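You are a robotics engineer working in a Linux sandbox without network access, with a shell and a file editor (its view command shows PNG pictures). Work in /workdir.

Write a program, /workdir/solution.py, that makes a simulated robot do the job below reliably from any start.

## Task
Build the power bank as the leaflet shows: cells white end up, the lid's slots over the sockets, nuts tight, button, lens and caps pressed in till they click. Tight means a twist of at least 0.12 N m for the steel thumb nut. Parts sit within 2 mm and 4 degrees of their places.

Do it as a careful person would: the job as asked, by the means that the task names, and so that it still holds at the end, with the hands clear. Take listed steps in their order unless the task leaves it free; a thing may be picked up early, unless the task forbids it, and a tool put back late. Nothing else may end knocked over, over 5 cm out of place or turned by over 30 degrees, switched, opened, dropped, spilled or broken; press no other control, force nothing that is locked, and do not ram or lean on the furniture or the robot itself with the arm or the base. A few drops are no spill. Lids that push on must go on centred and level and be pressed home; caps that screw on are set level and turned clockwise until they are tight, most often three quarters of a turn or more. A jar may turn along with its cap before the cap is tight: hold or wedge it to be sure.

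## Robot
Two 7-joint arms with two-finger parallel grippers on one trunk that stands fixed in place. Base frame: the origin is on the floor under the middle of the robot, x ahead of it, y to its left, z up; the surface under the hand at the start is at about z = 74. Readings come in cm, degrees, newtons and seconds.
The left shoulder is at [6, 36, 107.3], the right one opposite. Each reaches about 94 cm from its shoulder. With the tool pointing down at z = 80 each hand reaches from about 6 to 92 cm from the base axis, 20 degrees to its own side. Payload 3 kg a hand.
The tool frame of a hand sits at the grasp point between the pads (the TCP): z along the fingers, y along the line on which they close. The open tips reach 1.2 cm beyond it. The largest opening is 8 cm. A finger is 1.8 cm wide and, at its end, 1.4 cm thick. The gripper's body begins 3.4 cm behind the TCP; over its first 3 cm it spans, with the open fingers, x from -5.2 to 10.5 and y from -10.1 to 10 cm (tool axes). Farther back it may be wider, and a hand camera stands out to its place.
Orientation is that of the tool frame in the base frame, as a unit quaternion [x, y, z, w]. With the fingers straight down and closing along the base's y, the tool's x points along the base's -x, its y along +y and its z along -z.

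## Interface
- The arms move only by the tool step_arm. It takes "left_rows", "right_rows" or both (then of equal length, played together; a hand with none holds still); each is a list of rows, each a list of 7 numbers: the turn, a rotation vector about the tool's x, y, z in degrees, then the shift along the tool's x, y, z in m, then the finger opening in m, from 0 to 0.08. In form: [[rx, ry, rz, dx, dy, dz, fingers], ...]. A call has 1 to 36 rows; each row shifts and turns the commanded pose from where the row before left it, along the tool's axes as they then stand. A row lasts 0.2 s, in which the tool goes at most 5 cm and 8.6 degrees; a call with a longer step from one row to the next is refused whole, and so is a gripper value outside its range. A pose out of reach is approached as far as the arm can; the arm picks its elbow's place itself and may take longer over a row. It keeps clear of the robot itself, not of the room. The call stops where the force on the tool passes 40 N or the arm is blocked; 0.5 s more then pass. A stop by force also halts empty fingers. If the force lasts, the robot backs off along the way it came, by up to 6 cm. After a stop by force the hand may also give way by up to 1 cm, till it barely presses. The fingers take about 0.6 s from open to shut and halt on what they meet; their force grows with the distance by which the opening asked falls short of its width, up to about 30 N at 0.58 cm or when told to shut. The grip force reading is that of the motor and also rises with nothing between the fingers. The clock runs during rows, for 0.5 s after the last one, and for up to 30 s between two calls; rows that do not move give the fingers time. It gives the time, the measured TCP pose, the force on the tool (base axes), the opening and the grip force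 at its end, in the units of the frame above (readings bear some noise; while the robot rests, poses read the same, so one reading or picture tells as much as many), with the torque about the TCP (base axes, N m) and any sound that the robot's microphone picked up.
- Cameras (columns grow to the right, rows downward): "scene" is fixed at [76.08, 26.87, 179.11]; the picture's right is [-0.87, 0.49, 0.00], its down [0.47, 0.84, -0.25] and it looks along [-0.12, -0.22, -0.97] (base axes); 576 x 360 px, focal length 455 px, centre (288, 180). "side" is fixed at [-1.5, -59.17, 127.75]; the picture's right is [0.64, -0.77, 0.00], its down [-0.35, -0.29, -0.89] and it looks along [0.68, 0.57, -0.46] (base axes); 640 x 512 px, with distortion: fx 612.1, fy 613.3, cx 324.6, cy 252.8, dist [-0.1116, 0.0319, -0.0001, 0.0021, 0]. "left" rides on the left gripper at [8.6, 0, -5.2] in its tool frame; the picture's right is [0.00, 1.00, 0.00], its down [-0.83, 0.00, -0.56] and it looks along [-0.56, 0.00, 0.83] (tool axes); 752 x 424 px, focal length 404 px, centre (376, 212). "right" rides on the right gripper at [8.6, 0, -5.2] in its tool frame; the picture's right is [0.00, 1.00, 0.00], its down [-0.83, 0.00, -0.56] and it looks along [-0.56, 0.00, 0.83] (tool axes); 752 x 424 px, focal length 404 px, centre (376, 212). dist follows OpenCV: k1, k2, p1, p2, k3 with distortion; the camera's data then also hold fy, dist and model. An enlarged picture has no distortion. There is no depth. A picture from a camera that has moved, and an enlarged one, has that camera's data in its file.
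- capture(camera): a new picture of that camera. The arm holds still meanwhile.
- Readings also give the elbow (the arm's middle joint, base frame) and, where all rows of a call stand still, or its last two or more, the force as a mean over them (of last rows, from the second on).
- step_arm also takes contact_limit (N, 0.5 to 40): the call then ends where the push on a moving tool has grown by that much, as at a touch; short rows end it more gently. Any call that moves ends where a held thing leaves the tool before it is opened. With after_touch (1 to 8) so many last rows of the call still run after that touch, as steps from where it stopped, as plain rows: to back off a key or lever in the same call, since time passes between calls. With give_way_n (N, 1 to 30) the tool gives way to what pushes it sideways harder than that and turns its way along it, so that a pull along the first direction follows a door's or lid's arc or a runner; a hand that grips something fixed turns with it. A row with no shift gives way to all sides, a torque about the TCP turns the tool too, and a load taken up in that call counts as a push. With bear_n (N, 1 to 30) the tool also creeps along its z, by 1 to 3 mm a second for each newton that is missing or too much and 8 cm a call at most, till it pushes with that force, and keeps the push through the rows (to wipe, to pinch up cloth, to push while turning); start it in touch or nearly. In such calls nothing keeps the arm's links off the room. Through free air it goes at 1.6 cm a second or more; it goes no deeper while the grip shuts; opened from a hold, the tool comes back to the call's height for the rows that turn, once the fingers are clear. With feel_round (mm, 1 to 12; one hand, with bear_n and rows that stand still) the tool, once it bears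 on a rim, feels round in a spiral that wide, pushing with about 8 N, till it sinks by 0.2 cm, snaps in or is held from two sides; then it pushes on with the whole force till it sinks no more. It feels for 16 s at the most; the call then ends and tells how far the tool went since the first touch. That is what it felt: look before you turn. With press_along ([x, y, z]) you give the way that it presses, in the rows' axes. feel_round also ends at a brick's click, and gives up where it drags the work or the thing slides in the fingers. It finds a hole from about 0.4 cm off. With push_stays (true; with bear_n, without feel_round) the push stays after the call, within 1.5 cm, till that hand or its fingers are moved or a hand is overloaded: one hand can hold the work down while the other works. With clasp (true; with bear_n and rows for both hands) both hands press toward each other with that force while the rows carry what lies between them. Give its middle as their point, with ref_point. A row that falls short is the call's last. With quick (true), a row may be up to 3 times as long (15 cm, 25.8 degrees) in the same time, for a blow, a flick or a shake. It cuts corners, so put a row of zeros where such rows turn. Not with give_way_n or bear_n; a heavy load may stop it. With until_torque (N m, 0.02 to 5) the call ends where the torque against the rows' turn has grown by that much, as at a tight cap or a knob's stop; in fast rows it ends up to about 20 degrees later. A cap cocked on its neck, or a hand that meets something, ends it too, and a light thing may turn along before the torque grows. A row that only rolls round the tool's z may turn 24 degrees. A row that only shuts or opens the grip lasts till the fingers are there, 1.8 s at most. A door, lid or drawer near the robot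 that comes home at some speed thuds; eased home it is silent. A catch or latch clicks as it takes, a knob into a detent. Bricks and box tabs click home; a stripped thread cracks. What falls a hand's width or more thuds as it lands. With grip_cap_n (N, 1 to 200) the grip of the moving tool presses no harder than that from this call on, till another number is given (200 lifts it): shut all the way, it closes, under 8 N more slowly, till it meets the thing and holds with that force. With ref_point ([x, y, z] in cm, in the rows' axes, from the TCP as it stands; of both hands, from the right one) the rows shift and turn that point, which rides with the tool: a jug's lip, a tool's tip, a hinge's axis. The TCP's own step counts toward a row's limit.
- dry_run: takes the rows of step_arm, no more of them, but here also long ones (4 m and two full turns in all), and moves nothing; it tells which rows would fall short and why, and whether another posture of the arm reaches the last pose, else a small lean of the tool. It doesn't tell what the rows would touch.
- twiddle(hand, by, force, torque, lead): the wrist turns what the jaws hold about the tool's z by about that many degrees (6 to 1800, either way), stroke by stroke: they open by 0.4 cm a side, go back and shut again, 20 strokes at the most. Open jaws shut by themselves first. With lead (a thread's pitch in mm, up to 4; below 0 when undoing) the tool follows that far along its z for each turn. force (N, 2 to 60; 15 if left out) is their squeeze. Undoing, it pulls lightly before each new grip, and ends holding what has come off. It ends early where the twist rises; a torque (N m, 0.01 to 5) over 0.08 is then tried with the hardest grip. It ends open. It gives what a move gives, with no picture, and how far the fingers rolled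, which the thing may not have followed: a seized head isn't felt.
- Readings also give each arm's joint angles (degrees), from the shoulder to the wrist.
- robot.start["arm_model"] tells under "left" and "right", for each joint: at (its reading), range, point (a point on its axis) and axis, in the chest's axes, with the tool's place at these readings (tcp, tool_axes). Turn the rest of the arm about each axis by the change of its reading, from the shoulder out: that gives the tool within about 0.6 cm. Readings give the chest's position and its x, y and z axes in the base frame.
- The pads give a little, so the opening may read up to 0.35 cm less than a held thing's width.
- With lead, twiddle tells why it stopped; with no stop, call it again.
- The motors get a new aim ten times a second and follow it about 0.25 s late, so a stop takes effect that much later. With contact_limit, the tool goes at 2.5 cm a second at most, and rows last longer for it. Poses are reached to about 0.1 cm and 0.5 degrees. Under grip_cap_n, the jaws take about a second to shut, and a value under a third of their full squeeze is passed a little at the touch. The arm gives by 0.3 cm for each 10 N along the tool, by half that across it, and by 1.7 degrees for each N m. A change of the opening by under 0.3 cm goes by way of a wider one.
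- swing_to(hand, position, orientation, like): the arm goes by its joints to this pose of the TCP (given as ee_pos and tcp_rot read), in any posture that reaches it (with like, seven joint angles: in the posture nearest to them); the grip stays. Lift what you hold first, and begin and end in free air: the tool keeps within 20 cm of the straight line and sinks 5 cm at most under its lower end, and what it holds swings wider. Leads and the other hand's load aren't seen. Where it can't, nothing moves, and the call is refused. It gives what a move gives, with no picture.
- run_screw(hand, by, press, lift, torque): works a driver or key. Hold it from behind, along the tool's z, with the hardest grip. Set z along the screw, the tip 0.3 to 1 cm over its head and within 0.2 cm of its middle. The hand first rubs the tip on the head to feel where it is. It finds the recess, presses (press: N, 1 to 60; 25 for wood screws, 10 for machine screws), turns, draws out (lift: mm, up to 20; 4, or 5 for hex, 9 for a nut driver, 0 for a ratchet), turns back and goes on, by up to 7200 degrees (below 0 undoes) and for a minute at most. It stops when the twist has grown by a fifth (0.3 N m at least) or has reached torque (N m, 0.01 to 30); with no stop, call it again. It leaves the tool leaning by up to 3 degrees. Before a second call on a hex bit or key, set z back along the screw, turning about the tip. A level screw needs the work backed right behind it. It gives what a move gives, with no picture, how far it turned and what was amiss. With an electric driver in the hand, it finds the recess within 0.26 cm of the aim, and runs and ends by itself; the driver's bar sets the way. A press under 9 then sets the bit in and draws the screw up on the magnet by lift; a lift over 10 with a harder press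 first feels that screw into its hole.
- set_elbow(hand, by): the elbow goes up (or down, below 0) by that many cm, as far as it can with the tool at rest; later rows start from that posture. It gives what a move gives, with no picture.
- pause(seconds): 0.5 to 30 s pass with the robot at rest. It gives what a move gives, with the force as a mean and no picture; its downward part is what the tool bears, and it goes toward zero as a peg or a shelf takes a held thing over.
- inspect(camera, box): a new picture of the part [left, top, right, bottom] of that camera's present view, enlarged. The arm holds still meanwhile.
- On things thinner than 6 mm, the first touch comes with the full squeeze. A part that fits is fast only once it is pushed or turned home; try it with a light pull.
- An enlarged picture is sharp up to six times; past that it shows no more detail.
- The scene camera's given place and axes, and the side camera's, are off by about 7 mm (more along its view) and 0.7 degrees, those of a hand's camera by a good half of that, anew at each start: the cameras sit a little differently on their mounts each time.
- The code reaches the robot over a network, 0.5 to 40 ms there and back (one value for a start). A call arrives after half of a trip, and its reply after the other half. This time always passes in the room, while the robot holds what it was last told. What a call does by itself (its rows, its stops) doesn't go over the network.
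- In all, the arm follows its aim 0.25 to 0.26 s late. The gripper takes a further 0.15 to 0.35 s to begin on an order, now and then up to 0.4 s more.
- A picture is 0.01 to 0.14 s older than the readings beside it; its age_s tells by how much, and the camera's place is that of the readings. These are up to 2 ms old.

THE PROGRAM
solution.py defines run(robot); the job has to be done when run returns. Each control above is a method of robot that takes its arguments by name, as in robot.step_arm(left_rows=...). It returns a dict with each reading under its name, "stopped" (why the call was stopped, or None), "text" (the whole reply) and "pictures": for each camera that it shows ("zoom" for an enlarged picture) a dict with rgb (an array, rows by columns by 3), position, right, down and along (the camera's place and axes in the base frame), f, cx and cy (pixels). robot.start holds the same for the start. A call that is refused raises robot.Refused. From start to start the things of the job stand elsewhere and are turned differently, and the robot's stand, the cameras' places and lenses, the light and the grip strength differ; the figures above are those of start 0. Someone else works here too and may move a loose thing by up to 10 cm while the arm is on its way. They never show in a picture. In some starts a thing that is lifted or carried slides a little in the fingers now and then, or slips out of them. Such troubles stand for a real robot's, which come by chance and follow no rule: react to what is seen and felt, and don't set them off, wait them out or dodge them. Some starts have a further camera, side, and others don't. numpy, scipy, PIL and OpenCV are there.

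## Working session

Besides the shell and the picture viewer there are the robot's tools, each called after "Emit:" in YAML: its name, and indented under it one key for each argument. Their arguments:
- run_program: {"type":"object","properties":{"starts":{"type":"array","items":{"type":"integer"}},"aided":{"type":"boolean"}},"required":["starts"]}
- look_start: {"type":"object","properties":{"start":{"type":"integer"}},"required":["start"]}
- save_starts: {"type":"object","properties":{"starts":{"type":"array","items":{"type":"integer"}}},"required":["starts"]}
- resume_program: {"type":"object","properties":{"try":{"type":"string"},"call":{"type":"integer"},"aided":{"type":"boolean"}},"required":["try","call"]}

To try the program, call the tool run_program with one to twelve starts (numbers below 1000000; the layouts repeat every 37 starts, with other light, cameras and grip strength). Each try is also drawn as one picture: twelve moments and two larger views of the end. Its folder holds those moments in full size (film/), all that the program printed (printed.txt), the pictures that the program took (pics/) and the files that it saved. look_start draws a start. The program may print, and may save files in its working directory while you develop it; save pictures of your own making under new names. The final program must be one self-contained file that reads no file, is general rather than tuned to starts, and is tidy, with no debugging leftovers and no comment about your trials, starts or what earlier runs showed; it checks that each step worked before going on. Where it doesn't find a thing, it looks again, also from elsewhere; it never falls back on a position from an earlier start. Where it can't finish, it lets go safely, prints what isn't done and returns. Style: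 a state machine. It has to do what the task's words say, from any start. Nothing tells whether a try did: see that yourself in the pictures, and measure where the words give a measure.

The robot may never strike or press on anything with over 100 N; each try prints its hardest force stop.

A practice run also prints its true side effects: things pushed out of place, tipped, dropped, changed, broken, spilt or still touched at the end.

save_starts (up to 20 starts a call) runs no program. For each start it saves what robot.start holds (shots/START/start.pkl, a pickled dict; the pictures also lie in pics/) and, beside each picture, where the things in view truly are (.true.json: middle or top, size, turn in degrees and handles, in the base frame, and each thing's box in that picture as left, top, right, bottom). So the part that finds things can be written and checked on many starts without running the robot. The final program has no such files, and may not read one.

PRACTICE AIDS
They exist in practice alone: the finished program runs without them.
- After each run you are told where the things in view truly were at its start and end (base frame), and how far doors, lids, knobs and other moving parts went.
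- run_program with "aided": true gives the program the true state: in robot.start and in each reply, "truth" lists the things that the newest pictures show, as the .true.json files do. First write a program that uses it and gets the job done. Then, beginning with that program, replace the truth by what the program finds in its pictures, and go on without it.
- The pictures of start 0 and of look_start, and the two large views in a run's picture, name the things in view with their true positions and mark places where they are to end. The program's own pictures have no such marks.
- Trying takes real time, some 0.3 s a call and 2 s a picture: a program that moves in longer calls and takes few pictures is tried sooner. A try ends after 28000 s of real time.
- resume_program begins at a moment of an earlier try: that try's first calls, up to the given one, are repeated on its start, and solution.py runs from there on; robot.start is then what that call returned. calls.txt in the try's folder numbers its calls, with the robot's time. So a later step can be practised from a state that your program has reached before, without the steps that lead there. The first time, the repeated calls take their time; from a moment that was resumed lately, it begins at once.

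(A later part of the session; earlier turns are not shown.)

Emit:
run_program:
  starts: [185,186,187,188,189,190,191,192,193,194,195,196]
  aided: true

```text
start 185: the program ran to its end; ended at 50 s after 48 calls; force stops 0; side effects: none; picture: runs/032_start185/film.png
truly, at the start (base frame, cm): lithium cell middle [56.5, 39.7, 77.2], turned 61.0 degrees; lithium cell middle [51.1, 18.5, 77.6], turned -53.0 degrees; lithium cell middle [50.4, 14.1, 77.6], turned -6.0 degrees; lithium cell middle [49.6, 9.8, 77.6], turned 41.0 degrees; lithium cell middle [69.9, 34.7, 77.2], turned 99.0 degrees; lithium cell middle [69.1, 23.9, 77.2], turned -17.0 degrees; lithium cell middle [55.1, 13.3, 77.6], turned -178.0 degrees; lithium cell middle [58.2, 2.9, 77.2], turned -129.0 degrees; upright charging board middle [76.2, -12.0, 77.4], turned -90.0 degrees; contact bar middle [60.7, -37.9, 74.4], turned 8.0 degrees; contact bar middle [81.7, -18.2, 74.4], turned 103.0 degrees; socket board middle [67.5, -12.0, 76.7], turned -90.0 degrees; aluminium sleeve middle [77.5, 24.6, 77.9], turned -53.0 degrees; power bank lid middle [74.5, -26.0, 76.5], turned -90.0 degrees; steel thumb nut middle [62.9, 18.7, 74.6], turned 131.0 degrees; steel thumb nut middle [39.2, -23.1, 74.6], turned -148.0 degrees
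truly, at the end (base frame, cm): lithium cell middle [56.5, 39.7, 77.2], turned 61.0 degrees; lithium cell middle [51.1, 18.5, 77.6], turned -53.0 degrees; lithium cell middle [50.4, 14.1, 77.6], turned -6.0 degrees; lithium cell middle [49.6, 9.8, 77.6], turned 41.0 degrees; lithium cell middle [69.9, 34.7, 77.2], turned 99.0 degrees; lithium cell middle [69.1, 23.9, 77.2], turned -17.0 degrees; lithium cell middle [55.1, 13.3, 77.6], turned -178.0 degrees; lithium cell middle [58.2, 2.9, 77.2], turned -129.0 degrees; upright charging board middle [76.2, -12.0, 77.4], turned -90.0 degrees; contact bar middle [60.7, -37.9, 74.4], turned 8.0 degrees; contact bar middle [81.7, -18.2, 74.4], turned 103.0 degrees; socket board middle [67.5, -12.0, 76.7], turned -90.0 degrees; aluminium sleeve middle [77.5, 24.6, 77.9], turned -53.0 degrees; power bank lid middle [74.5, -26.0, 76.5], turned -90.0 degrees; steel thumb nut middle [62.9, 18.7, 74.6], turned 131.0 degrees; steel thumb nut middle [39.2, -23.1, 74.6], turned -148.0 degrees
0.57 [69.01  4.98] -90.0 0.81 [69.01  4.99] -90.1 0.8

start 186: the program ran to its end; ended at 48 s after 48 calls; force stops 0; side effects: none; picture: runs/032_start186/film.png
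truly, at the start (base frame, cm): lithium cell middle [45.3, 18.7, 77.2], turned -35.0 degrees; lithium cell middle [60.6, 20.2, 77.6], turned -43.0 degrees; lithium cell middle [54.8, 18.1, 77.2], turned -36.0 degrees; lithium cell middle [51.4, 7.6, 77.2], turned -117.0 degrees; lithium cell middle [72.0, 23.8, 77.2], turned -160.0 degrees; lithium cell middle [65.4, 20.2, 77.6], turned 145.0 degrees; lithium cell middle [61.2, 3.6, 77.2], turned 47.0 degrees; lithium cell middle [78.4, 0.8, 77.2], turned 165.0 degrees; upright charging board middle [75.1, -23.6, 77.4], turned -91.0 degrees; contact bar middle [58.7, -10.0, 74.4], turned -125.0 degrees; contact bar middle [44.7, -42.0, 74.4], turned 37.0 degrees; socket board middle [66.4, -23.4, 76.7], turned -91.0 degrees; aluminium sleeve middle [82.0, 28.1, 77.9], turned 96.0 degrees; power bank lid middle [73.1, -37.6, 76.5], turned -91.0 degrees; steel thumb nut middle [65.3, -33.5, 76.0], turned -53.0 degrees; steel thumb nut middle [71.8, -20.9, 76.0], turned -58.0 degrees
truly, at the end (base frame, cm): lithium cell middle [45.3, 18.7, 77.2], turned -35.0 degrees; lithium cell middle [60.6, 20.2, 77.6], turned -43.0 degrees; lithium cell middle [54.8, 18.1, 77.2], turned -36.0 degrees; lithium cell middle [51.4, 7.6, 77.2], turned -117.0 degrees; lithium cell middle [72.0, 23.8, 77.2], turned -160.0 degrees; lithium cell middle [65.4, 20.2, 77.6], turned 145.0 degrees; lithium cell middle [61.2, 3.6, 77.2], turned 47.0 degrees; lithium cell middle [78.4, 0.8, 77.2], turned 165.0 degrees; upright charging board middle [75.1, -23.6, 77.4], turned -91.0 degrees; contact bar middle [58.7, -10.0, 74.4], turned -125.0 degrees; contact bar middle [44.7, -42.0, 74.4], turned 37.0 degrees; socket board middle [66.4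, -23.4, 76.7], turned -91.0 degrees; aluminium sleeve middle [82.0, 28.1, 77.9], turned 96.0 degrees; power bank lid middle [73.1, -37.6, 76.5], turned -91.0 degrees; steel thumb nut middle [65.3, -33.5, 76.0], turned -53.0 degrees; steel thumb nut middle [71.8, -20.9, 76.0], turned -58.0 degrees
0.56 [68.99 -4.54] -90.2 0.47 [69.02 -4.93] -90.0 0.65

start 187: the program ran to its end; ended at 49 s after 48 calls; force stops 0; side effects: none; picture: runs/032_start187/film.png
truly, at the start (base frame, cm): lithium cell middle [47.6, 21.2, 77.2], turned 70.0 degrees; lithium cell middle [60.6, 15.2, 77.6], turned -43.0 degrees; lithium cell middle [60.6, 10.8, 77.6], turned 4.0 degrees; lithium cell middle [46.2, -6.9, 77.2], turned -160.0 degrees; lithium cell middle [85.9, 17.1, 77.2], turned -92.0 degrees; lithium cell middle [65.4, 15.2, 77.6], turned 145.0 degrees; lithium cell middle [65.4, 10.8, 77.6], turned -168.0 degrees; lithium cell middle [78.1, -2.9, 77.2], turned 39.0 degrees; upright charging board middle [76.2, -27.0, 77.4], turned -90.0 degrees; contact bar middle [94.2, -37.8, 74.4], turned 104.0 degrees; contact bar middle [71.4, -49.9, 74.4], turned -176.0 degrees; socket board middle [67.5, -27.0, 76.7], turned -90.0 degrees; aluminium sleeve middle [75.2, 10.0, 77.9], turned -50.0 degrees; power bank lid middle [74.5, -41.0, 76.5], turned -90.0 degrees; steel thumb nut middle [72.7, -22.8, 76.0], turned 36.0 degrees; steel thumb nut middle [60.3, -15.6, 74.6], turned 140.0 degrees
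truly, at the end (base frame, cm): lithium cell middle [47.6, 21.2, 77.2], turned 70.0 degrees; lithium cell middle [60.6, 15.2, 77.6], turned -43.0 degrees; lithium cell middle [60.6, 10.8, 77.6], turned 4.0 degrees; lithium cell middle [46.2, -6.9, 77.2], turned -160.0 degrees; lithium cell middle [85.9, 17.1, 77.2], turned -92.0 degrees; lithium cell middle [65.4, 15.2, 77.6], turned 145.0 degrees; lithium cell middle [65.4, 10.8, 77.6], turned -168.0 degrees; lithium cell middle [78.1, -2.9, 77.2], turned 39.0 degrees; upright charging board middle [76.2, -27.0, 77.4], turned -90.0 degrees; contact bar middle [94.2, -37.8, 74.4], turned 104.0 degrees; contact bar middle [71.4, -49.9, 74.4], turned -176.0 degrees; socket board middle [67.5, -27.0, 76.7], turned -90.0 degrees; aluminium sleeve middle [75.2, 10.0, 77.9], turned -50.0 degrees; power bank lid middle [74.5, -41.0, 76.5], turned -90.0 degrees; steel thumb nut middle [72.7, -22.8, 76.0], turned 36.0 degrees; steel thumb nut middle [60.3, -15.6, 74.6], turned 140.0 degrees
0.57 [ 68.67 -10.12] -88.5 0.36 [ 68.74 -10.15] -90.9 0.33

start 188: the program ran to its end; ended at 49 s after 48 calls; force stops 0; side effects: none; picture: runs/032_start188/film.png
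truly, at the start (base frame, cm): lithium cell middle [48.5, 29.0, 77.2], turned -32.0 degrees; lithium cell middle [50.5, 17.2, 77.6], turned -62.0 degrees; lithium cell middle [49.1, 13.0, 77.6], turned -15.0 degrees; lithium cell middle [47.6, 8.9, 77.6], turned 32.0 degrees; lithium cell middle [80.7, 16.0, 77.2], turned 12.0 degrees; lithium cell middle [81.0, 23.4, 77.2], turned 158.0 degrees; lithium cell middle [53.6, 11.4, 77.6], turned 173.0 degrees; lithium cell middle [62.4, 3.8, 77.2], turned 83.0 degrees; upright charging board middle [76.2, -22.0, 77.4], turned -90.0 degrees; contact bar middle [50.9, -26.1, 74.4], turned -124.0 degrees; contact bar middle [43.1, -40.0, 74.4], turned 78.0 degrees; socket board middle [67.5, -22.0, 76.7], turned -90.0 degrees; aluminium sleeve middle [79.7, -6.5, 77.9], turned -116.0 degrees; power bank lid middle [74.5, -36.0, 76.5], turned -90.0 degrees; steel thumb nut middle [61.2, -27.4, 76.0], turned 114.0 degrees; steel thumb nut middle [43.4, -31.6, 74.6], turned -12.0 degrees
truly, at the end (base frame, cm): lithium cell middle [48.5, 29.0, 77.2], turned -32.0 degrees; lithium cell middle [50.5, 17.2, 77.6], turned -62.0 degrees; lithium cell middle [49.1, 13.0, 77.6], turned -15.0 degrees; lithium cell middle [47.6, 8.9, 77.6], turned 32.0 degrees; lithium cell middle [80.7, 16.0, 77.2], turned 12.0 degrees; lithium cell middle [81.0, 23.4, 77.2], turned 158.0 degrees; lithium cell middle [53.6, 11.4, 77.6], turned 173.0 degrees; lithium cell middle [62.4, 3.8, 77.2], turned 83.0 degrees; upright charging board middle [76.2, -22.0, 77.4], turned -90.0 degrees; contact bar middle [50.9, -26.1, 74.4], turned -124.0 degrees; contact bar middle [43.1, -40.0, 74.4], turned 78.0 degrees; socket board middle [67.5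, -22.0, 76.7], turned -90.0 degrees; aluminium sleeve middle [79.7, -6.5, 77.9], turned -116.0 degrees; power bank lid middle [74.5, -36.0, 76.5], turned -90.0 degrees; steel thumb nut middle [61.2, -27.4, 76.0], turned 114.0 degrees; steel thumb nut middle [43.4, -31.6, 74.6], turned -12.0 degrees
0.53 [69.02 -5.  ] -90.0 0.8 [69.01 -5.  ] -90.1 0.81

start 189: the program ran to its end; ended at 49 s after 48 calls; force stops 0; side effects: none; picture: runs/032_start189/film.png
truly, at the start (base frame, cm): lithium cell middle [71.1, 38.1, 77.2], turned 86.0 degrees; lithium cell middle [65.6, 28.2, 77.6], turned -51.0 degrees; lithium cell middle [65.0, 23.8, 77.6], turned -4.0 degrees; lithium cell middle [64.4, 19.5, 77.6], turned 43.0 degrees; lithium cell middle [80.1, 29.1, 77.2], turned 6.0 degrees; lithium cell middle [70.4, 27.5, 77.6], turned 137.0 degrees; lithium cell middle [69.8, 23.2, 77.6], turned -176.0 degrees; lithium cell middle [80.5, 7.6, 77.2], turned 56.0 degrees; upright charging board middle [76.2, -12.0, 77.4], turned -90.0 degrees; contact bar middle [61.4, 1.0, 74.4], turned 95.0 degrees; contact bar middle [63.4, -24.7, 75.8], turned 37.0 degrees; socket board middle [67.5, -12.0, 76.7], turned -90.0 degrees; aluminium sleeve middle [52.6, 12.7, 77.9], turned -148.0 degrees; power bank lid middle [74.5, -26.0, 76.5], turned -90.0 degrees; steel thumb nut middle [43.7, -14.4, 74.6], turned -123.0 degrees; steel thumb nut middle [36.2, -18.1, 74.6], turned 179.0 degrees
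truly, at the end (base frame, cm): lithium cell middle [71.1, 38.1, 77.2], turned 86.0 degrees; lithium cell middle [65.6, 28.2, 77.6], turned -51.0 degrees; lithium cell middle [65.0, 23.8, 77.6], turned -4.0 degrees; lithium cell middle [64.4, 19.5, 77.6], turned 43.0 degrees; lithium cell middle [80.1, 29.1, 77.2], turned 6.0 degrees; lithium cell middle [70.4, 27.5, 77.6], turned 137.0 degrees; lithium cell middle [69.8, 23.2, 77.6], turned -176.0 degrees; lithium cell middle [80.5, 7.6, 77.2], turned 56.0 degrees; upright charging board middle [76.2, -12.0, 77.4], turned -90.0 degrees; contact bar middle [61.4, 1.0, 74.4], turned 95.0 degrees; contact bar middle [63.4, -24.7, 75.8], turned 37.0 degrees; socket board middle [67.5, -12.0, 76.7], turned -90.0 degrees; aluminium sleeve middle [52.6, 12.7, 77.9], turned -148.0 degrees; power bank lid middle [74.5, -26.0, 76.5], turned -90.0 degrees; steel thumb nut middle [43.7, -14.4, 74.6], turned -123.0 degrees; steel thumb nut middle [36.2, -18.1, 74.6], turned 179.0 degrees
0.71 [69.01  4.99] -90.0 0.82 [69.01  5.  ] -89.9 0.86

start 190: the program ran to its end; ended at 50 s after 48 calls; force stops 0; side effects: none; picture: runs/032_start190/film.png
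truly, at the start (base frame, cm): lithium cell middle [72.6, 26.4, 77.2], turned 162.0 degrees; lithium cell middle [70.5, 11.8, 77.6], turned -41.0 degrees; lithium cell middle [70.7, 7.4, 77.6], turned 6.0 degrees; lithium cell middle [64.3, -1.9, 77.2], turned 29.0 degrees; lithium cell middle [68.6, 26.3, 77.2], turned 166.0 degrees; lithium cell middle [75.3, 11.9, 77.6], turned 147.0 degrees; lithium cell middle [82.6, 10.5, 77.2], turned -42.0 degrees; lithium cell middle [87.2, 8.8, 77.2], turned 125.0 degrees; upright charging board middle [86.2, -27.0, 77.4], turned -90.0 degrees; contact bar middle [50.1, -32.3, 74.4], turned -109.0 degrees; contact bar middle [87.9, -56.0, 74.4], turned -39.0 degrees; socket board middle [77.5, -27.0, 76.7], turned -90.0 degrees; aluminium sleeve middle [85.4, 23.0, 77.9], turned -148.0 degrees; power bank lid middle [84.5, -41.0, 76.5], turned -90.0 degrees; steel thumb nut middle [79.0, -36.4, 76.0], turned 63.0 degrees; steel thumb nut middle [57.2, -37.5, 74.6], turned -6.0 degrees
truly, at the end (base frame, cm): lithium cell middle [72.6, 26.4, 77.2], turned 162.0 degrees; lithium cell middle [70.5, 11.8, 77.6], turned -41.0 degrees; lithium cell middle [70.7, 7.4, 77.6], turned 6.0 degrees; lithium cell middle [64.3, -1.9, 77.2], turned 29.0 degrees; lithium cell middle [68.6, 26.3, 77.2], turned 166.0 degrees; lithium cell middle [75.3, 11.9, 77.6], turned 147.0 degrees; lithium cell middle [82.6, 10.5, 77.2], turned -42.0 degrees; lithium cell middle [87.2, 8.8, 77.2], turned 125.0 degrees; upright charging board middle [86.2, -27.0, 77.4], turned -90.0 degrees; contact bar middle [50.1, -32.3, 74.4], turned -109.0 degrees; contact bar middle [87.9, -56.0, 74.4], turned -39.0 degrees; socket board middle [77.5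, -27.0, 76.7], turned -90.0 degrees; aluminium sleeve middle [85.4, 23.0, 77.9], turned -148.0 degrees; power bank lid middle [84.5, -41.0, 76.5], turned -90.0 degrees; steel thumb nut middle [79.0, -36.4, 76.0], turned 63.0 degrees; steel thumb nut middle [57.2, -37.5, 74.6], turned -6.0 degrees
0.4 [ 78.98 -10.02] -90.1 0.84 [ 79.   -10.03] -90.0 0.82

start 191: the program ran to its end; ended at 50 s after 48 calls; force stops 0; side effects: none; picture: runs/032_start191/film.png
truly, at the start (base frame, cm): lithium cell middle [54.2, 39.9, 77.2], turned 47.0 degrees; lithium cell middle [50.9, 20.4, 77.2], turned -127.0 degrees; lithium cell middle [60.6, 25.8, 77.6], turned 4.0 degrees; lithium cell middle [54.2, 11.4, 77.2], turned 11.0 degrees; lithium cell middle [65.4, 34.6, 77.6], turned 98.0 degrees; lithium cell middle [70.8, 34.1, 77.2], turned 61.0 degrees; lithium cell middle [65.4, 25.8, 77.6], turned -168.0 degrees; lithium cell middle [63.4, 6.0, 77.2], turned 120.0 degrees; upright charging board middle [76.2, -12.0, 77.4], turned -90.0 degrees; contact bar middle [71.4, -4.0, 74.6], turned -173.0 degrees; contact bar middle [43.7, -24.1, 74.4], turned -102.0 degrees; socket board middle [67.5, -12.0, 76.7], turned -90.0 degrees; aluminium sleeve middle [78.1, 19.2, 77.9], turned 54.0 degrees; power bank lid middle [74.5, -26.0, 76.5], turned -90.0 degrees; steel thumb nut middle [58.7, 9.3, 74.6], turned -35.0 degrees; steel thumb nut middle [50.0, -8.6, 74.6], turned -23.0 degrees
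truly, at the end (base frame, cm): lithium cell middle [54.2, 39.9, 77.2], turned 47.0 degrees; lithium cell middle [50.9, 20.4, 77.2], turned -127.0 degrees; lithium cell middle [60.6, 25.8, 77.6], turned 4.0 degrees; lithium cell middle [54.2, 11.4, 77.2], turned 11.0 degrees; lithium cell middle [65.4, 34.6, 77.6], turned 98.0 degrees; lithium cell middle [70.8, 34.1, 77.2], turned 61.0 degrees; lithium cell middle [65.4, 25.8, 77.6], turned -168.0 degrees; lithium cell middle [63.4, 6.0, 77.2], turned 120.0 degrees; upright charging board middle [76.2, -12.0, 77.4], turned -90.0 degrees; contact bar middle [71.4, -4.0, 74.6], turned -173.0 degrees; contact bar middle [43.7, -24.1, 74.4], turned -102.0 degrees; socket board middle [67.5, -12.0, 76.7], turned -90.0 degrees; aluminium sleeve middle [78.1, 19.2, 77.9], turned 54.0 degrees; power bank lid middle [74.5, -26.0, 76.5], turned -90.0 degrees; steel thumb nut middle [58.7, 9.3, 74.6], turned -35.0 degrees; steel thumb nut middle [50.0, -8.6, 74.6], turned -23.0 degrees
0.69 [69.    4.99] -90.1 0.77 [68.97  4.98] -89.9 0.73

start 192: the program ran to its end; ended at 49 s after 48 calls; force stops 0; side effects: none; picture: runs/032_start192/film.png
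truly, at the start (base frame, cm): lithium cell middle [47.2, 30.7, 77.2], turned -20.0 degrees; lithium cell middle [60.4, 31.5, 77.6], turned -38.0 degrees; lithium cell middle [60.8, 27.2, 77.6], turned 9.0 degrees; lithium cell middle [61.2, 22.8, 77.6], turned 56.0 degrees; lithium cell middle [79.4, 38.3, 77.2], turned -98.0 degrees; lithium cell middle [65.2, 32.0, 77.6], turned 150.0 degrees; lithium cell middle [65.6, 27.6, 77.6], turned -163.0 degrees; lithium cell middle [67.3, 17.3, 77.2], turned 64.0 degrees; upright charging board middle [76.2, -12.0, 77.4], turned -90.0 degrees; contact bar middle [56.0, 6.7, 74.4], turned 172.0 degrees; contact bar middle [89.6, -28.0, 74.4], turned -103.0 degrees; socket board middle [67.5, -12.0, 76.7], turned -90.0 degrees; aluminium sleeve middle [76.0, 20.5, 77.9], turned 1.0 degrees; power bank lid middle [74.5, -26.0, 76.5], turned -90.0 degrees; steel thumb nut middle [78.5, -4.6, 74.6], turned 75.0 degrees; steel thumb nut middle [47.2, 1.1, 74.6], turned -35.0 degrees
truly, at the end (base frame, cm): lithium cell middle [47.2, 30.7, 77.2], turned -20.0 degrees; lithium cell middle [60.4, 31.5, 77.6], turned -38.0 degrees; lithium cell middle [60.8, 27.2, 77.6], turned 9.0 degrees; lithium cell middle [61.2, 22.8, 77.6], turned 56.0 degrees; lithium cell middle [79.4, 38.3, 77.2], turned -98.0 degrees; lithium cell middle [65.2, 32.0, 77.6], turned 150.0 degrees; lithium cell middle [65.6, 27.6, 77.6], turned -163.0 degrees; lithium cell middle [67.3, 17.3, 77.2], turned 64.0 degrees; upright charging board middle [76.2, -12.0, 77.4], turned -90.0 degrees; contact bar middle [56.0, 6.7, 74.4], turned 172.0 degrees; contact bar middle [89.6, -28.0, 74.4], turned -103.0 degrees; socket board middle [67.5, -12.0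, 76.7], turned -90.0 degrees; aluminium sleeve middle [76.0, 20.5, 77.9], turned 1.0 degrees; power bank lid middle [74.5, -26.0, 76.5], turned -90.0 degrees; steel thumb nut middle [78.5, -4.6, 74.6], turned 75.0 degrees; steel thumb nut middle [47.2, 1.1, 74.6], turned -35.0 degrees
0.58 [68.99  4.99] -90.0 0.83 [68.99  5.  ] -89.9 0.85

start 193: the program ran to its end; ended at 50 s after 48 calls; force stops 0; side effects: none; picture: runs/032_start193/film.png
truly, at the start (base frame, cm): lithium cell middle [48.9, 23.8, 77.2], turned -89.0 degrees; lithium cell middle [60.3, 17.5, 77.6], turned -46.0 degrees; lithium cell middle [60.1, 13.1, 77.6], turned 1.0 degrees; lithium cell middle [59.9, 8.7, 77.6], turned 48.0 degrees; lithium cell middle [59.3, 31.1, 77.2], turned 171.0 degrees; lithium cell middle [65.1, 17.3, 77.6], turned 142.0 degrees; lithium cell middle [64.9, 12.9, 77.6], turned -171.0 degrees; lithium cell middle [72.0, 12.2, 77.2], turned 40.0 degrees; upright charging board middle [76.2, -22.0, 77.4], turned -90.0 degrees; contact bar middle [48.0, -37.7, 74.4], turned -68.0 degrees; contact bar middle [48.4, -15.9, 74.4], turned 116.0 degrees; socket board middle [67.5, -22.0, 76.7], turned -90.0 degrees; aluminium sleeve middle [80.1, -4.3, 77.9], turned -63.0 degrees; power bank lid middle [74.5, -36.0, 76.5], turned -90.0 degrees; steel thumb nut middle [58.4, -6.5, 74.6], turned -106.0 degrees; steel thumb nut middle [68.4, -51.1, 74.6], turned -53.0 degrees
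truly, at the end (base frame, cm): lithium cell middle [48.9, 23.8, 77.2], turned -89.0 degrees; lithium cell middle [60.3, 17.5, 77.6], turned -46.0 degrees; lithium cell middle [60.1, 13.1, 77.6], turned 1.0 degrees; lithium cell middle [59.9, 8.7, 77.6], turned 48.0 degrees; lithium cell middle [59.3, 31.1, 77.2], turned 171.0 degrees; lithium cell middle [65.1, 17.3, 77.6], turned 142.0 degrees; lithium cell middle [64.9, 12.9, 77.6], turned -171.0 degrees; lithium cell middle [72.0, 12.2, 77.2], turned 40.0 degrees; upright charging board middle [76.2, -22.0, 77.4], turned -90.0 degrees; contact bar middle [48.0, -37.7, 74.4], turned -68.0 degrees; contact bar middle [48.4, -15.9, 74.4], turned 116.0 degrees; socket board middle [67.5, -22.0, 76.7], turned -90.0 degrees; aluminium sleeve middle [80.1, -4.3, 77.9], turned -63.0 degrees; power bank lid middle [74.5, -36.0, 76.5], turned -90.0 degrees; steel thumb nut middle [58.4, -6.5, 74.6], turned -106.0 degrees; steel thumb nut middle [68.4, -51.1, 74.6], turned -53.0 degrees
0.52 [68.99 -5.01] -90.1 0.78 [68.99 -5.03] -90.0 0.8

start 194: the program ran to its end; ended at 50 s after 48 calls; force stops 0; side effects: none; picture: runs/032_start194/film.png
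truly, at the start (base frame, cm): lithium cell middle [47.8, 33.6, 77.2], turned -102.0 degrees; lithium cell middle [52.5, 27.3, 77.2], turned 84.0 degrees; lithium cell middle [60.6, 20.8, 77.6], turned 4.0 degrees; lithium cell middle [55.9, 7.8, 77.2], turned -178.0 degrees; lithium cell middle [73.9, 32.4, 77.2], turned -32.0 degrees; lithium cell middle [77.6, 26.3, 77.2], turned 9.0 degrees; lithium cell middle [65.4, 20.8, 77.6], turned -168.0 degrees; lithium cell middle [57.5, -5.7, 77.2], turned -60.0 degrees; upright charging board middle [76.2, -17.0, 77.4], turned -90.0 degrees; contact bar middle [63.6, -35.6, 75.8], turned 108.0 degrees; contact bar middle [69.6, -44.8, 74.4], turned -152.0 degrees; socket board middle [67.5, -17.0, 76.7], turned -90.0 degrees; aluminium sleeve middle [78.5, 6.9, 77.9], turned -77.0 degrees; power bank lid middle [74.5, -31.0, 76.5], turned -90.0 degrees; steel thumb nut middle [61.4, -6.4, 74.6], turned -9.0 degrees; steel thumb nut middle [47.8, -17.5, 74.6], turned -174.0 degrees
truly, at the end (base frame, cm): lithium cell middle [47.8, 33.6, 77.2], turned -102.0 degrees; lithium cell middle [52.5, 27.3, 77.2], turned 84.0 degrees; lithium cell middle [60.6, 20.8, 77.6], turned 4.0 degrees; lithium cell middle [55.9, 7.8, 77.2], turned -178.0 degrees; lithium cell middle [73.9, 32.4, 77.2], turned -32.0 degrees; lithium cell middle [77.6, 26.3, 77.2], turned 9.0 degrees; lithium cell middle [65.4, 20.8, 77.6], turned -168.0 degrees; lithium cell middle [57.5, -5.7, 77.2], turned -60.0 degrees; upright charging board middle [76.2, -17.0, 77.4], turned -90.0 degrees; contact bar middle [63.6, -35.6, 75.8], turned 108.0 degrees; contact bar middle [69.6, -44.8, 74.4], turned -152.0 degrees; socket board middle [67.5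, -17.0, 76.7], turned -90.0 degrees; aluminium sleeve middle [78.5, 6.9, 77.9], turned -77.0 degrees; power bank lid middle [74.5, -31.0, 76.5], turned -90.0 degrees; steel thumb nut middle [61.4, -6.4, 74.6], turned -9.0 degrees; steel thumb nut middle [47.8, -17.5, 74.6], turned -174.0 degrees
0.5 [69.   -0.02] -90.0 0.74 [69.01 -0.03] -90.0 0.77

start 195: the program ran to its end; ended at 50 s after 48 calls; force stops 0; side effects: none; picture: runs/032_start195/film.png
truly, at the start (base frame, cm): lithium cell middle [62.8, 38.8, 77.2], turned 81.0 degrees; lithium cell middle [60.6, 30.2, 77.6], turned -43.0 degrees; lithium cell middle [45.4, 16.4, 77.2], turned 103.0 degrees; lithium cell middle [60.6, 21.4, 77.6], turned 51.0 degrees; lithium cell middle [65.4, 34.6, 77.6], turned 98.0 degrees; lithium cell middle [65.4, 30.2, 77.6], turned 145.0 degrees; lithium cell middle [65.4, 25.8, 77.6], turned -168.0 degrees; lithium cell middle [56.8, 8.0, 77.2], turned 49.0 degrees; upright charging board middle [76.2, -12.0, 77.4], turned -90.0 degrees; contact bar middle [65.4, -21.7, 75.8], turned 43.0 degrees; contact bar middle [80.2, -36.7, 74.4], turned -165.0 degrees; socket board middle [67.5, -12.0, 76.7], turned -90.0 degrees; aluminium sleeve middle [81.7, 40.6, 77.9], turned 67.0 degrees; power bank lid middle [74.5, -26.0, 76.5], turned -90.0 degrees; steel thumb nut middle [53.4, -23.7, 74.6], turned 140.0 degrees; steel thumb nut middle [70.8, 16.1, 74.6], turned -161.0 degrees
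truly, at the end (base frame, cm): lithium cell middle [62.8, 38.8, 77.2], turned 81.0 degrees; lithium cell middle [60.6, 30.2, 77.6], turned -43.0 degrees; lithium cell middle [45.4, 16.4, 77.2], turned 103.0 degrees; lithium cell middle [60.6, 21.4, 77.6], turned 51.0 degrees; lithium cell middle [65.4, 34.6, 77.6], turned 98.0 degrees; lithium cell middle [65.4, 30.2, 77.6], turned 145.0 degrees; lithium cell middle [65.4, 25.8, 77.6], turned -168.0 degrees; lithium cell middle [56.8, 8.0, 77.2], turned 49.0 degrees; upright charging board middle [76.2, -12.0, 77.4], turned -90.0 degrees; contact bar middle [65.4, -21.7, 75.8], turned 43.0 degrees; contact bar middle [80.2, -36.7, 74.4], turned -165.0 degrees; socket board middle [67.5, -12.0, 76.7], turned -90.0 degrees; aluminium sleeve middle [81.7, 40.6, 77.9], turned 67.0 degrees; power bank lid middle [74.5, -26.0, 76.5], turned -90.0 degrees; steel thumb nut middle [53.4, -23.7, 74.6], turned 140.0 degrees; steel thumb nut middle [70.8, 16.1, 74.6], turned -161.0 degrees
0.55 [69.32  5.04] -90.6 0.32 [69.    4.99] -89.9 0.85

start 196: the program ran to its end; ended at 50 s after 48 calls; force stops 0; side effects: none; picture: runs/032_start196/film.png
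truly, at the start (base frame, cm): lithium cell middle [50.8, 37.1, 77.2], turned 27.0 degrees; lithium cell middle [55.1, 19.4, 77.6], turned -11.0 degrees; lithium cell middle [54.7, 13.2, 77.2], turned 28.0 degrees; lithium cell middle [59.8, 12.0, 77.6], turned 83.0 degrees; lithium cell middle [71.7, 37.7, 77.2], turned -74.0 degrees; lithium cell middle [59.1, 22.0, 77.6], turned 177.0 degrees; lithium cell middle [73.1, 11.7, 77.2], turned 93.0 degrees; lithium cell middle [77.5, 16.8, 77.2], turned -46.0 degrees; upright charging board middle [76.2, -17.0, 77.4], turned -90.0 degrees; contact bar middle [86.1, -32.0, 74.4], turned 70.0 degrees; contact bar middle [50.4, -2.5, 74.4], turned 83.0 degrees; socket board middle [67.5, -17.0, 76.7], turned -90.0 degrees; aluminium sleeve middle [90.0, 28.5, 77.9], turned -39.0 degrees; power bank lid middle [74.5, -31.0, 76.5], turned -90.0 degrees; steel thumb nut middle [58.6, -27.9, 76.0], turned 171.0 degrees; steel thumb nut middle [72.3, -43.6, 74.6], turned -49.0 degrees
truly, at the end (base frame, cm): lithium cell middle [50.8, 37.1, 77.2], turned 27.0 degrees; lithium cell middle [55.1, 19.4, 77.6], turned -11.0 degrees; lithium cell middle [54.7, 13.2, 77.2], turned 28.0 degrees; lithium cell middle [59.8, 12.0, 77.6], turned 83.0 degrees; lithium cell middle [71.7, 37.7, 77.2], turned -74.0 degrees; lithium cell middle [59.1, 22.0, 77.6], turned 177.0 degrees; lithium cell middle [73.1, 11.7, 77.2], turned 93.0 degrees; lithium cell middle [77.5, 16.8, 77.2], turned -46.0 degrees; upright charging board middle [76.2, -17.0, 77.4], turned -90.0 degrees; contact bar middle [86.1, -32.0, 74.4], turned 70.0 degrees; contact bar middle [50.4, -2.5, 74.4], turned 83.0 degrees; socket board middle [67.5, -17.0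, 76.7], turned -90.0 degrees; aluminium sleeve middle [90.0, 28.5, 77.9], turned -39.0 degrees; power bank lid middle [74.5, -31.0, 76.5], turned -90.0 degrees; steel thumb nut middle [58.6, -27.9, 76.0], turned 171.0 degrees; steel thumb nut middle [72.3, -43.6, 74.6], turned -49.0 degrees
0.5 [68.72 -0.27] -91.3 0.31 [69.   -0.01] -90.0 0.76
```

```bash
cd /workdir; ls; ls src dev runs | head -120; wc -l src/*.py dev/*.py
```

```text
__pycache__
backup
dev
pics
runs
shots
solution.py
src
start0
v
dev:
M0.pkl
M1.pkl
dv.py
e1.py
e10.py
e11.py
e12.py
e13.py
e14.py
e15.py
e16.py
e17.py
e18.py
e19.py
e2.py
e20.py
e21.py
e3.py
e4.py
e5.py
e6.py
e7.py
e8.py
e9.py
grid.py
lib0.py
m0.npy
m0b.npy
mk
mont.py
old.py
t1.py
t10.py
t11.py
t12.py
t13.py
t2.py
t3.py
t4.py
t5.py
t6.py
t7.py
t8.py
t9.py
xl.py

runs:
004_start0
005_start0
006_start0
007_start0
008_start37
008_start38
008_start39
008_start40
009_start0
010_start0
011_start37
011_start39
012_start39
013_start0
014_start0
015_start0
016_start0
017_start0
017_start111
017_start148
017_start37
017_start74
018_start0
018_start74
019_start0
020_start0
021_start0
022_start0
023_start0
024_start0
025_start0
026_start0
027_start0
028_start185
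028_start186
029_start185
030_start185
031_start0
032_start185
032_start186
032_start187
032_start188
032_start189
032_start190
032_start191
032_start192
032_start193
032_start194
032_start195
032_start196

src:
a_geometry.py
b_shapes.py
c_models.py
d_vision.py
e_robot.py
   88 src/a_geometry.py
  114 src/b_shapes.py
  102 src/c_models.py
  236 src/d_vision.py
  149 src/e_robot.py
   64 dev/dv.py
   18 dev/e1.py
    8 dev/e10.py
   19 dev/e11.py
   12 dev/e12.py
   18 dev/e13.py
   12 dev/e14.py
   17 dev/e15.py
    8 dev/e16.py
   11 dev/e17.py
   44 dev/e18.py
    9 dev/e19.py
   25 dev/e2.py
   41 dev/e20.py
   27 dev/e21.py
   23 dev/e3.py
   17 dev/e4.py
   22 dev/e5.py
   46 dev/e6.py
   16 dev/e7.py
   32 dev/e8.py
   23 dev/e9.py
   12 dev/grid.py
   42 dev/lib0.py
   14 dev/mont.py
   15 dev/old.py
   14 dev/t1.py
    9 dev/t10.py
    3 dev/t11.py
   17 dev/t12.py
    8 dev/t13.py
   36 dev/t2.py
   19 dev/t3.py
   51 dev/t4.py
   15 dev/t5.py
   35 dev/t6.py
   12 dev/t7.py
    6 dev/t8.py
   39 dev/t9.py
   77 dev/xl.py
 1625 total
```

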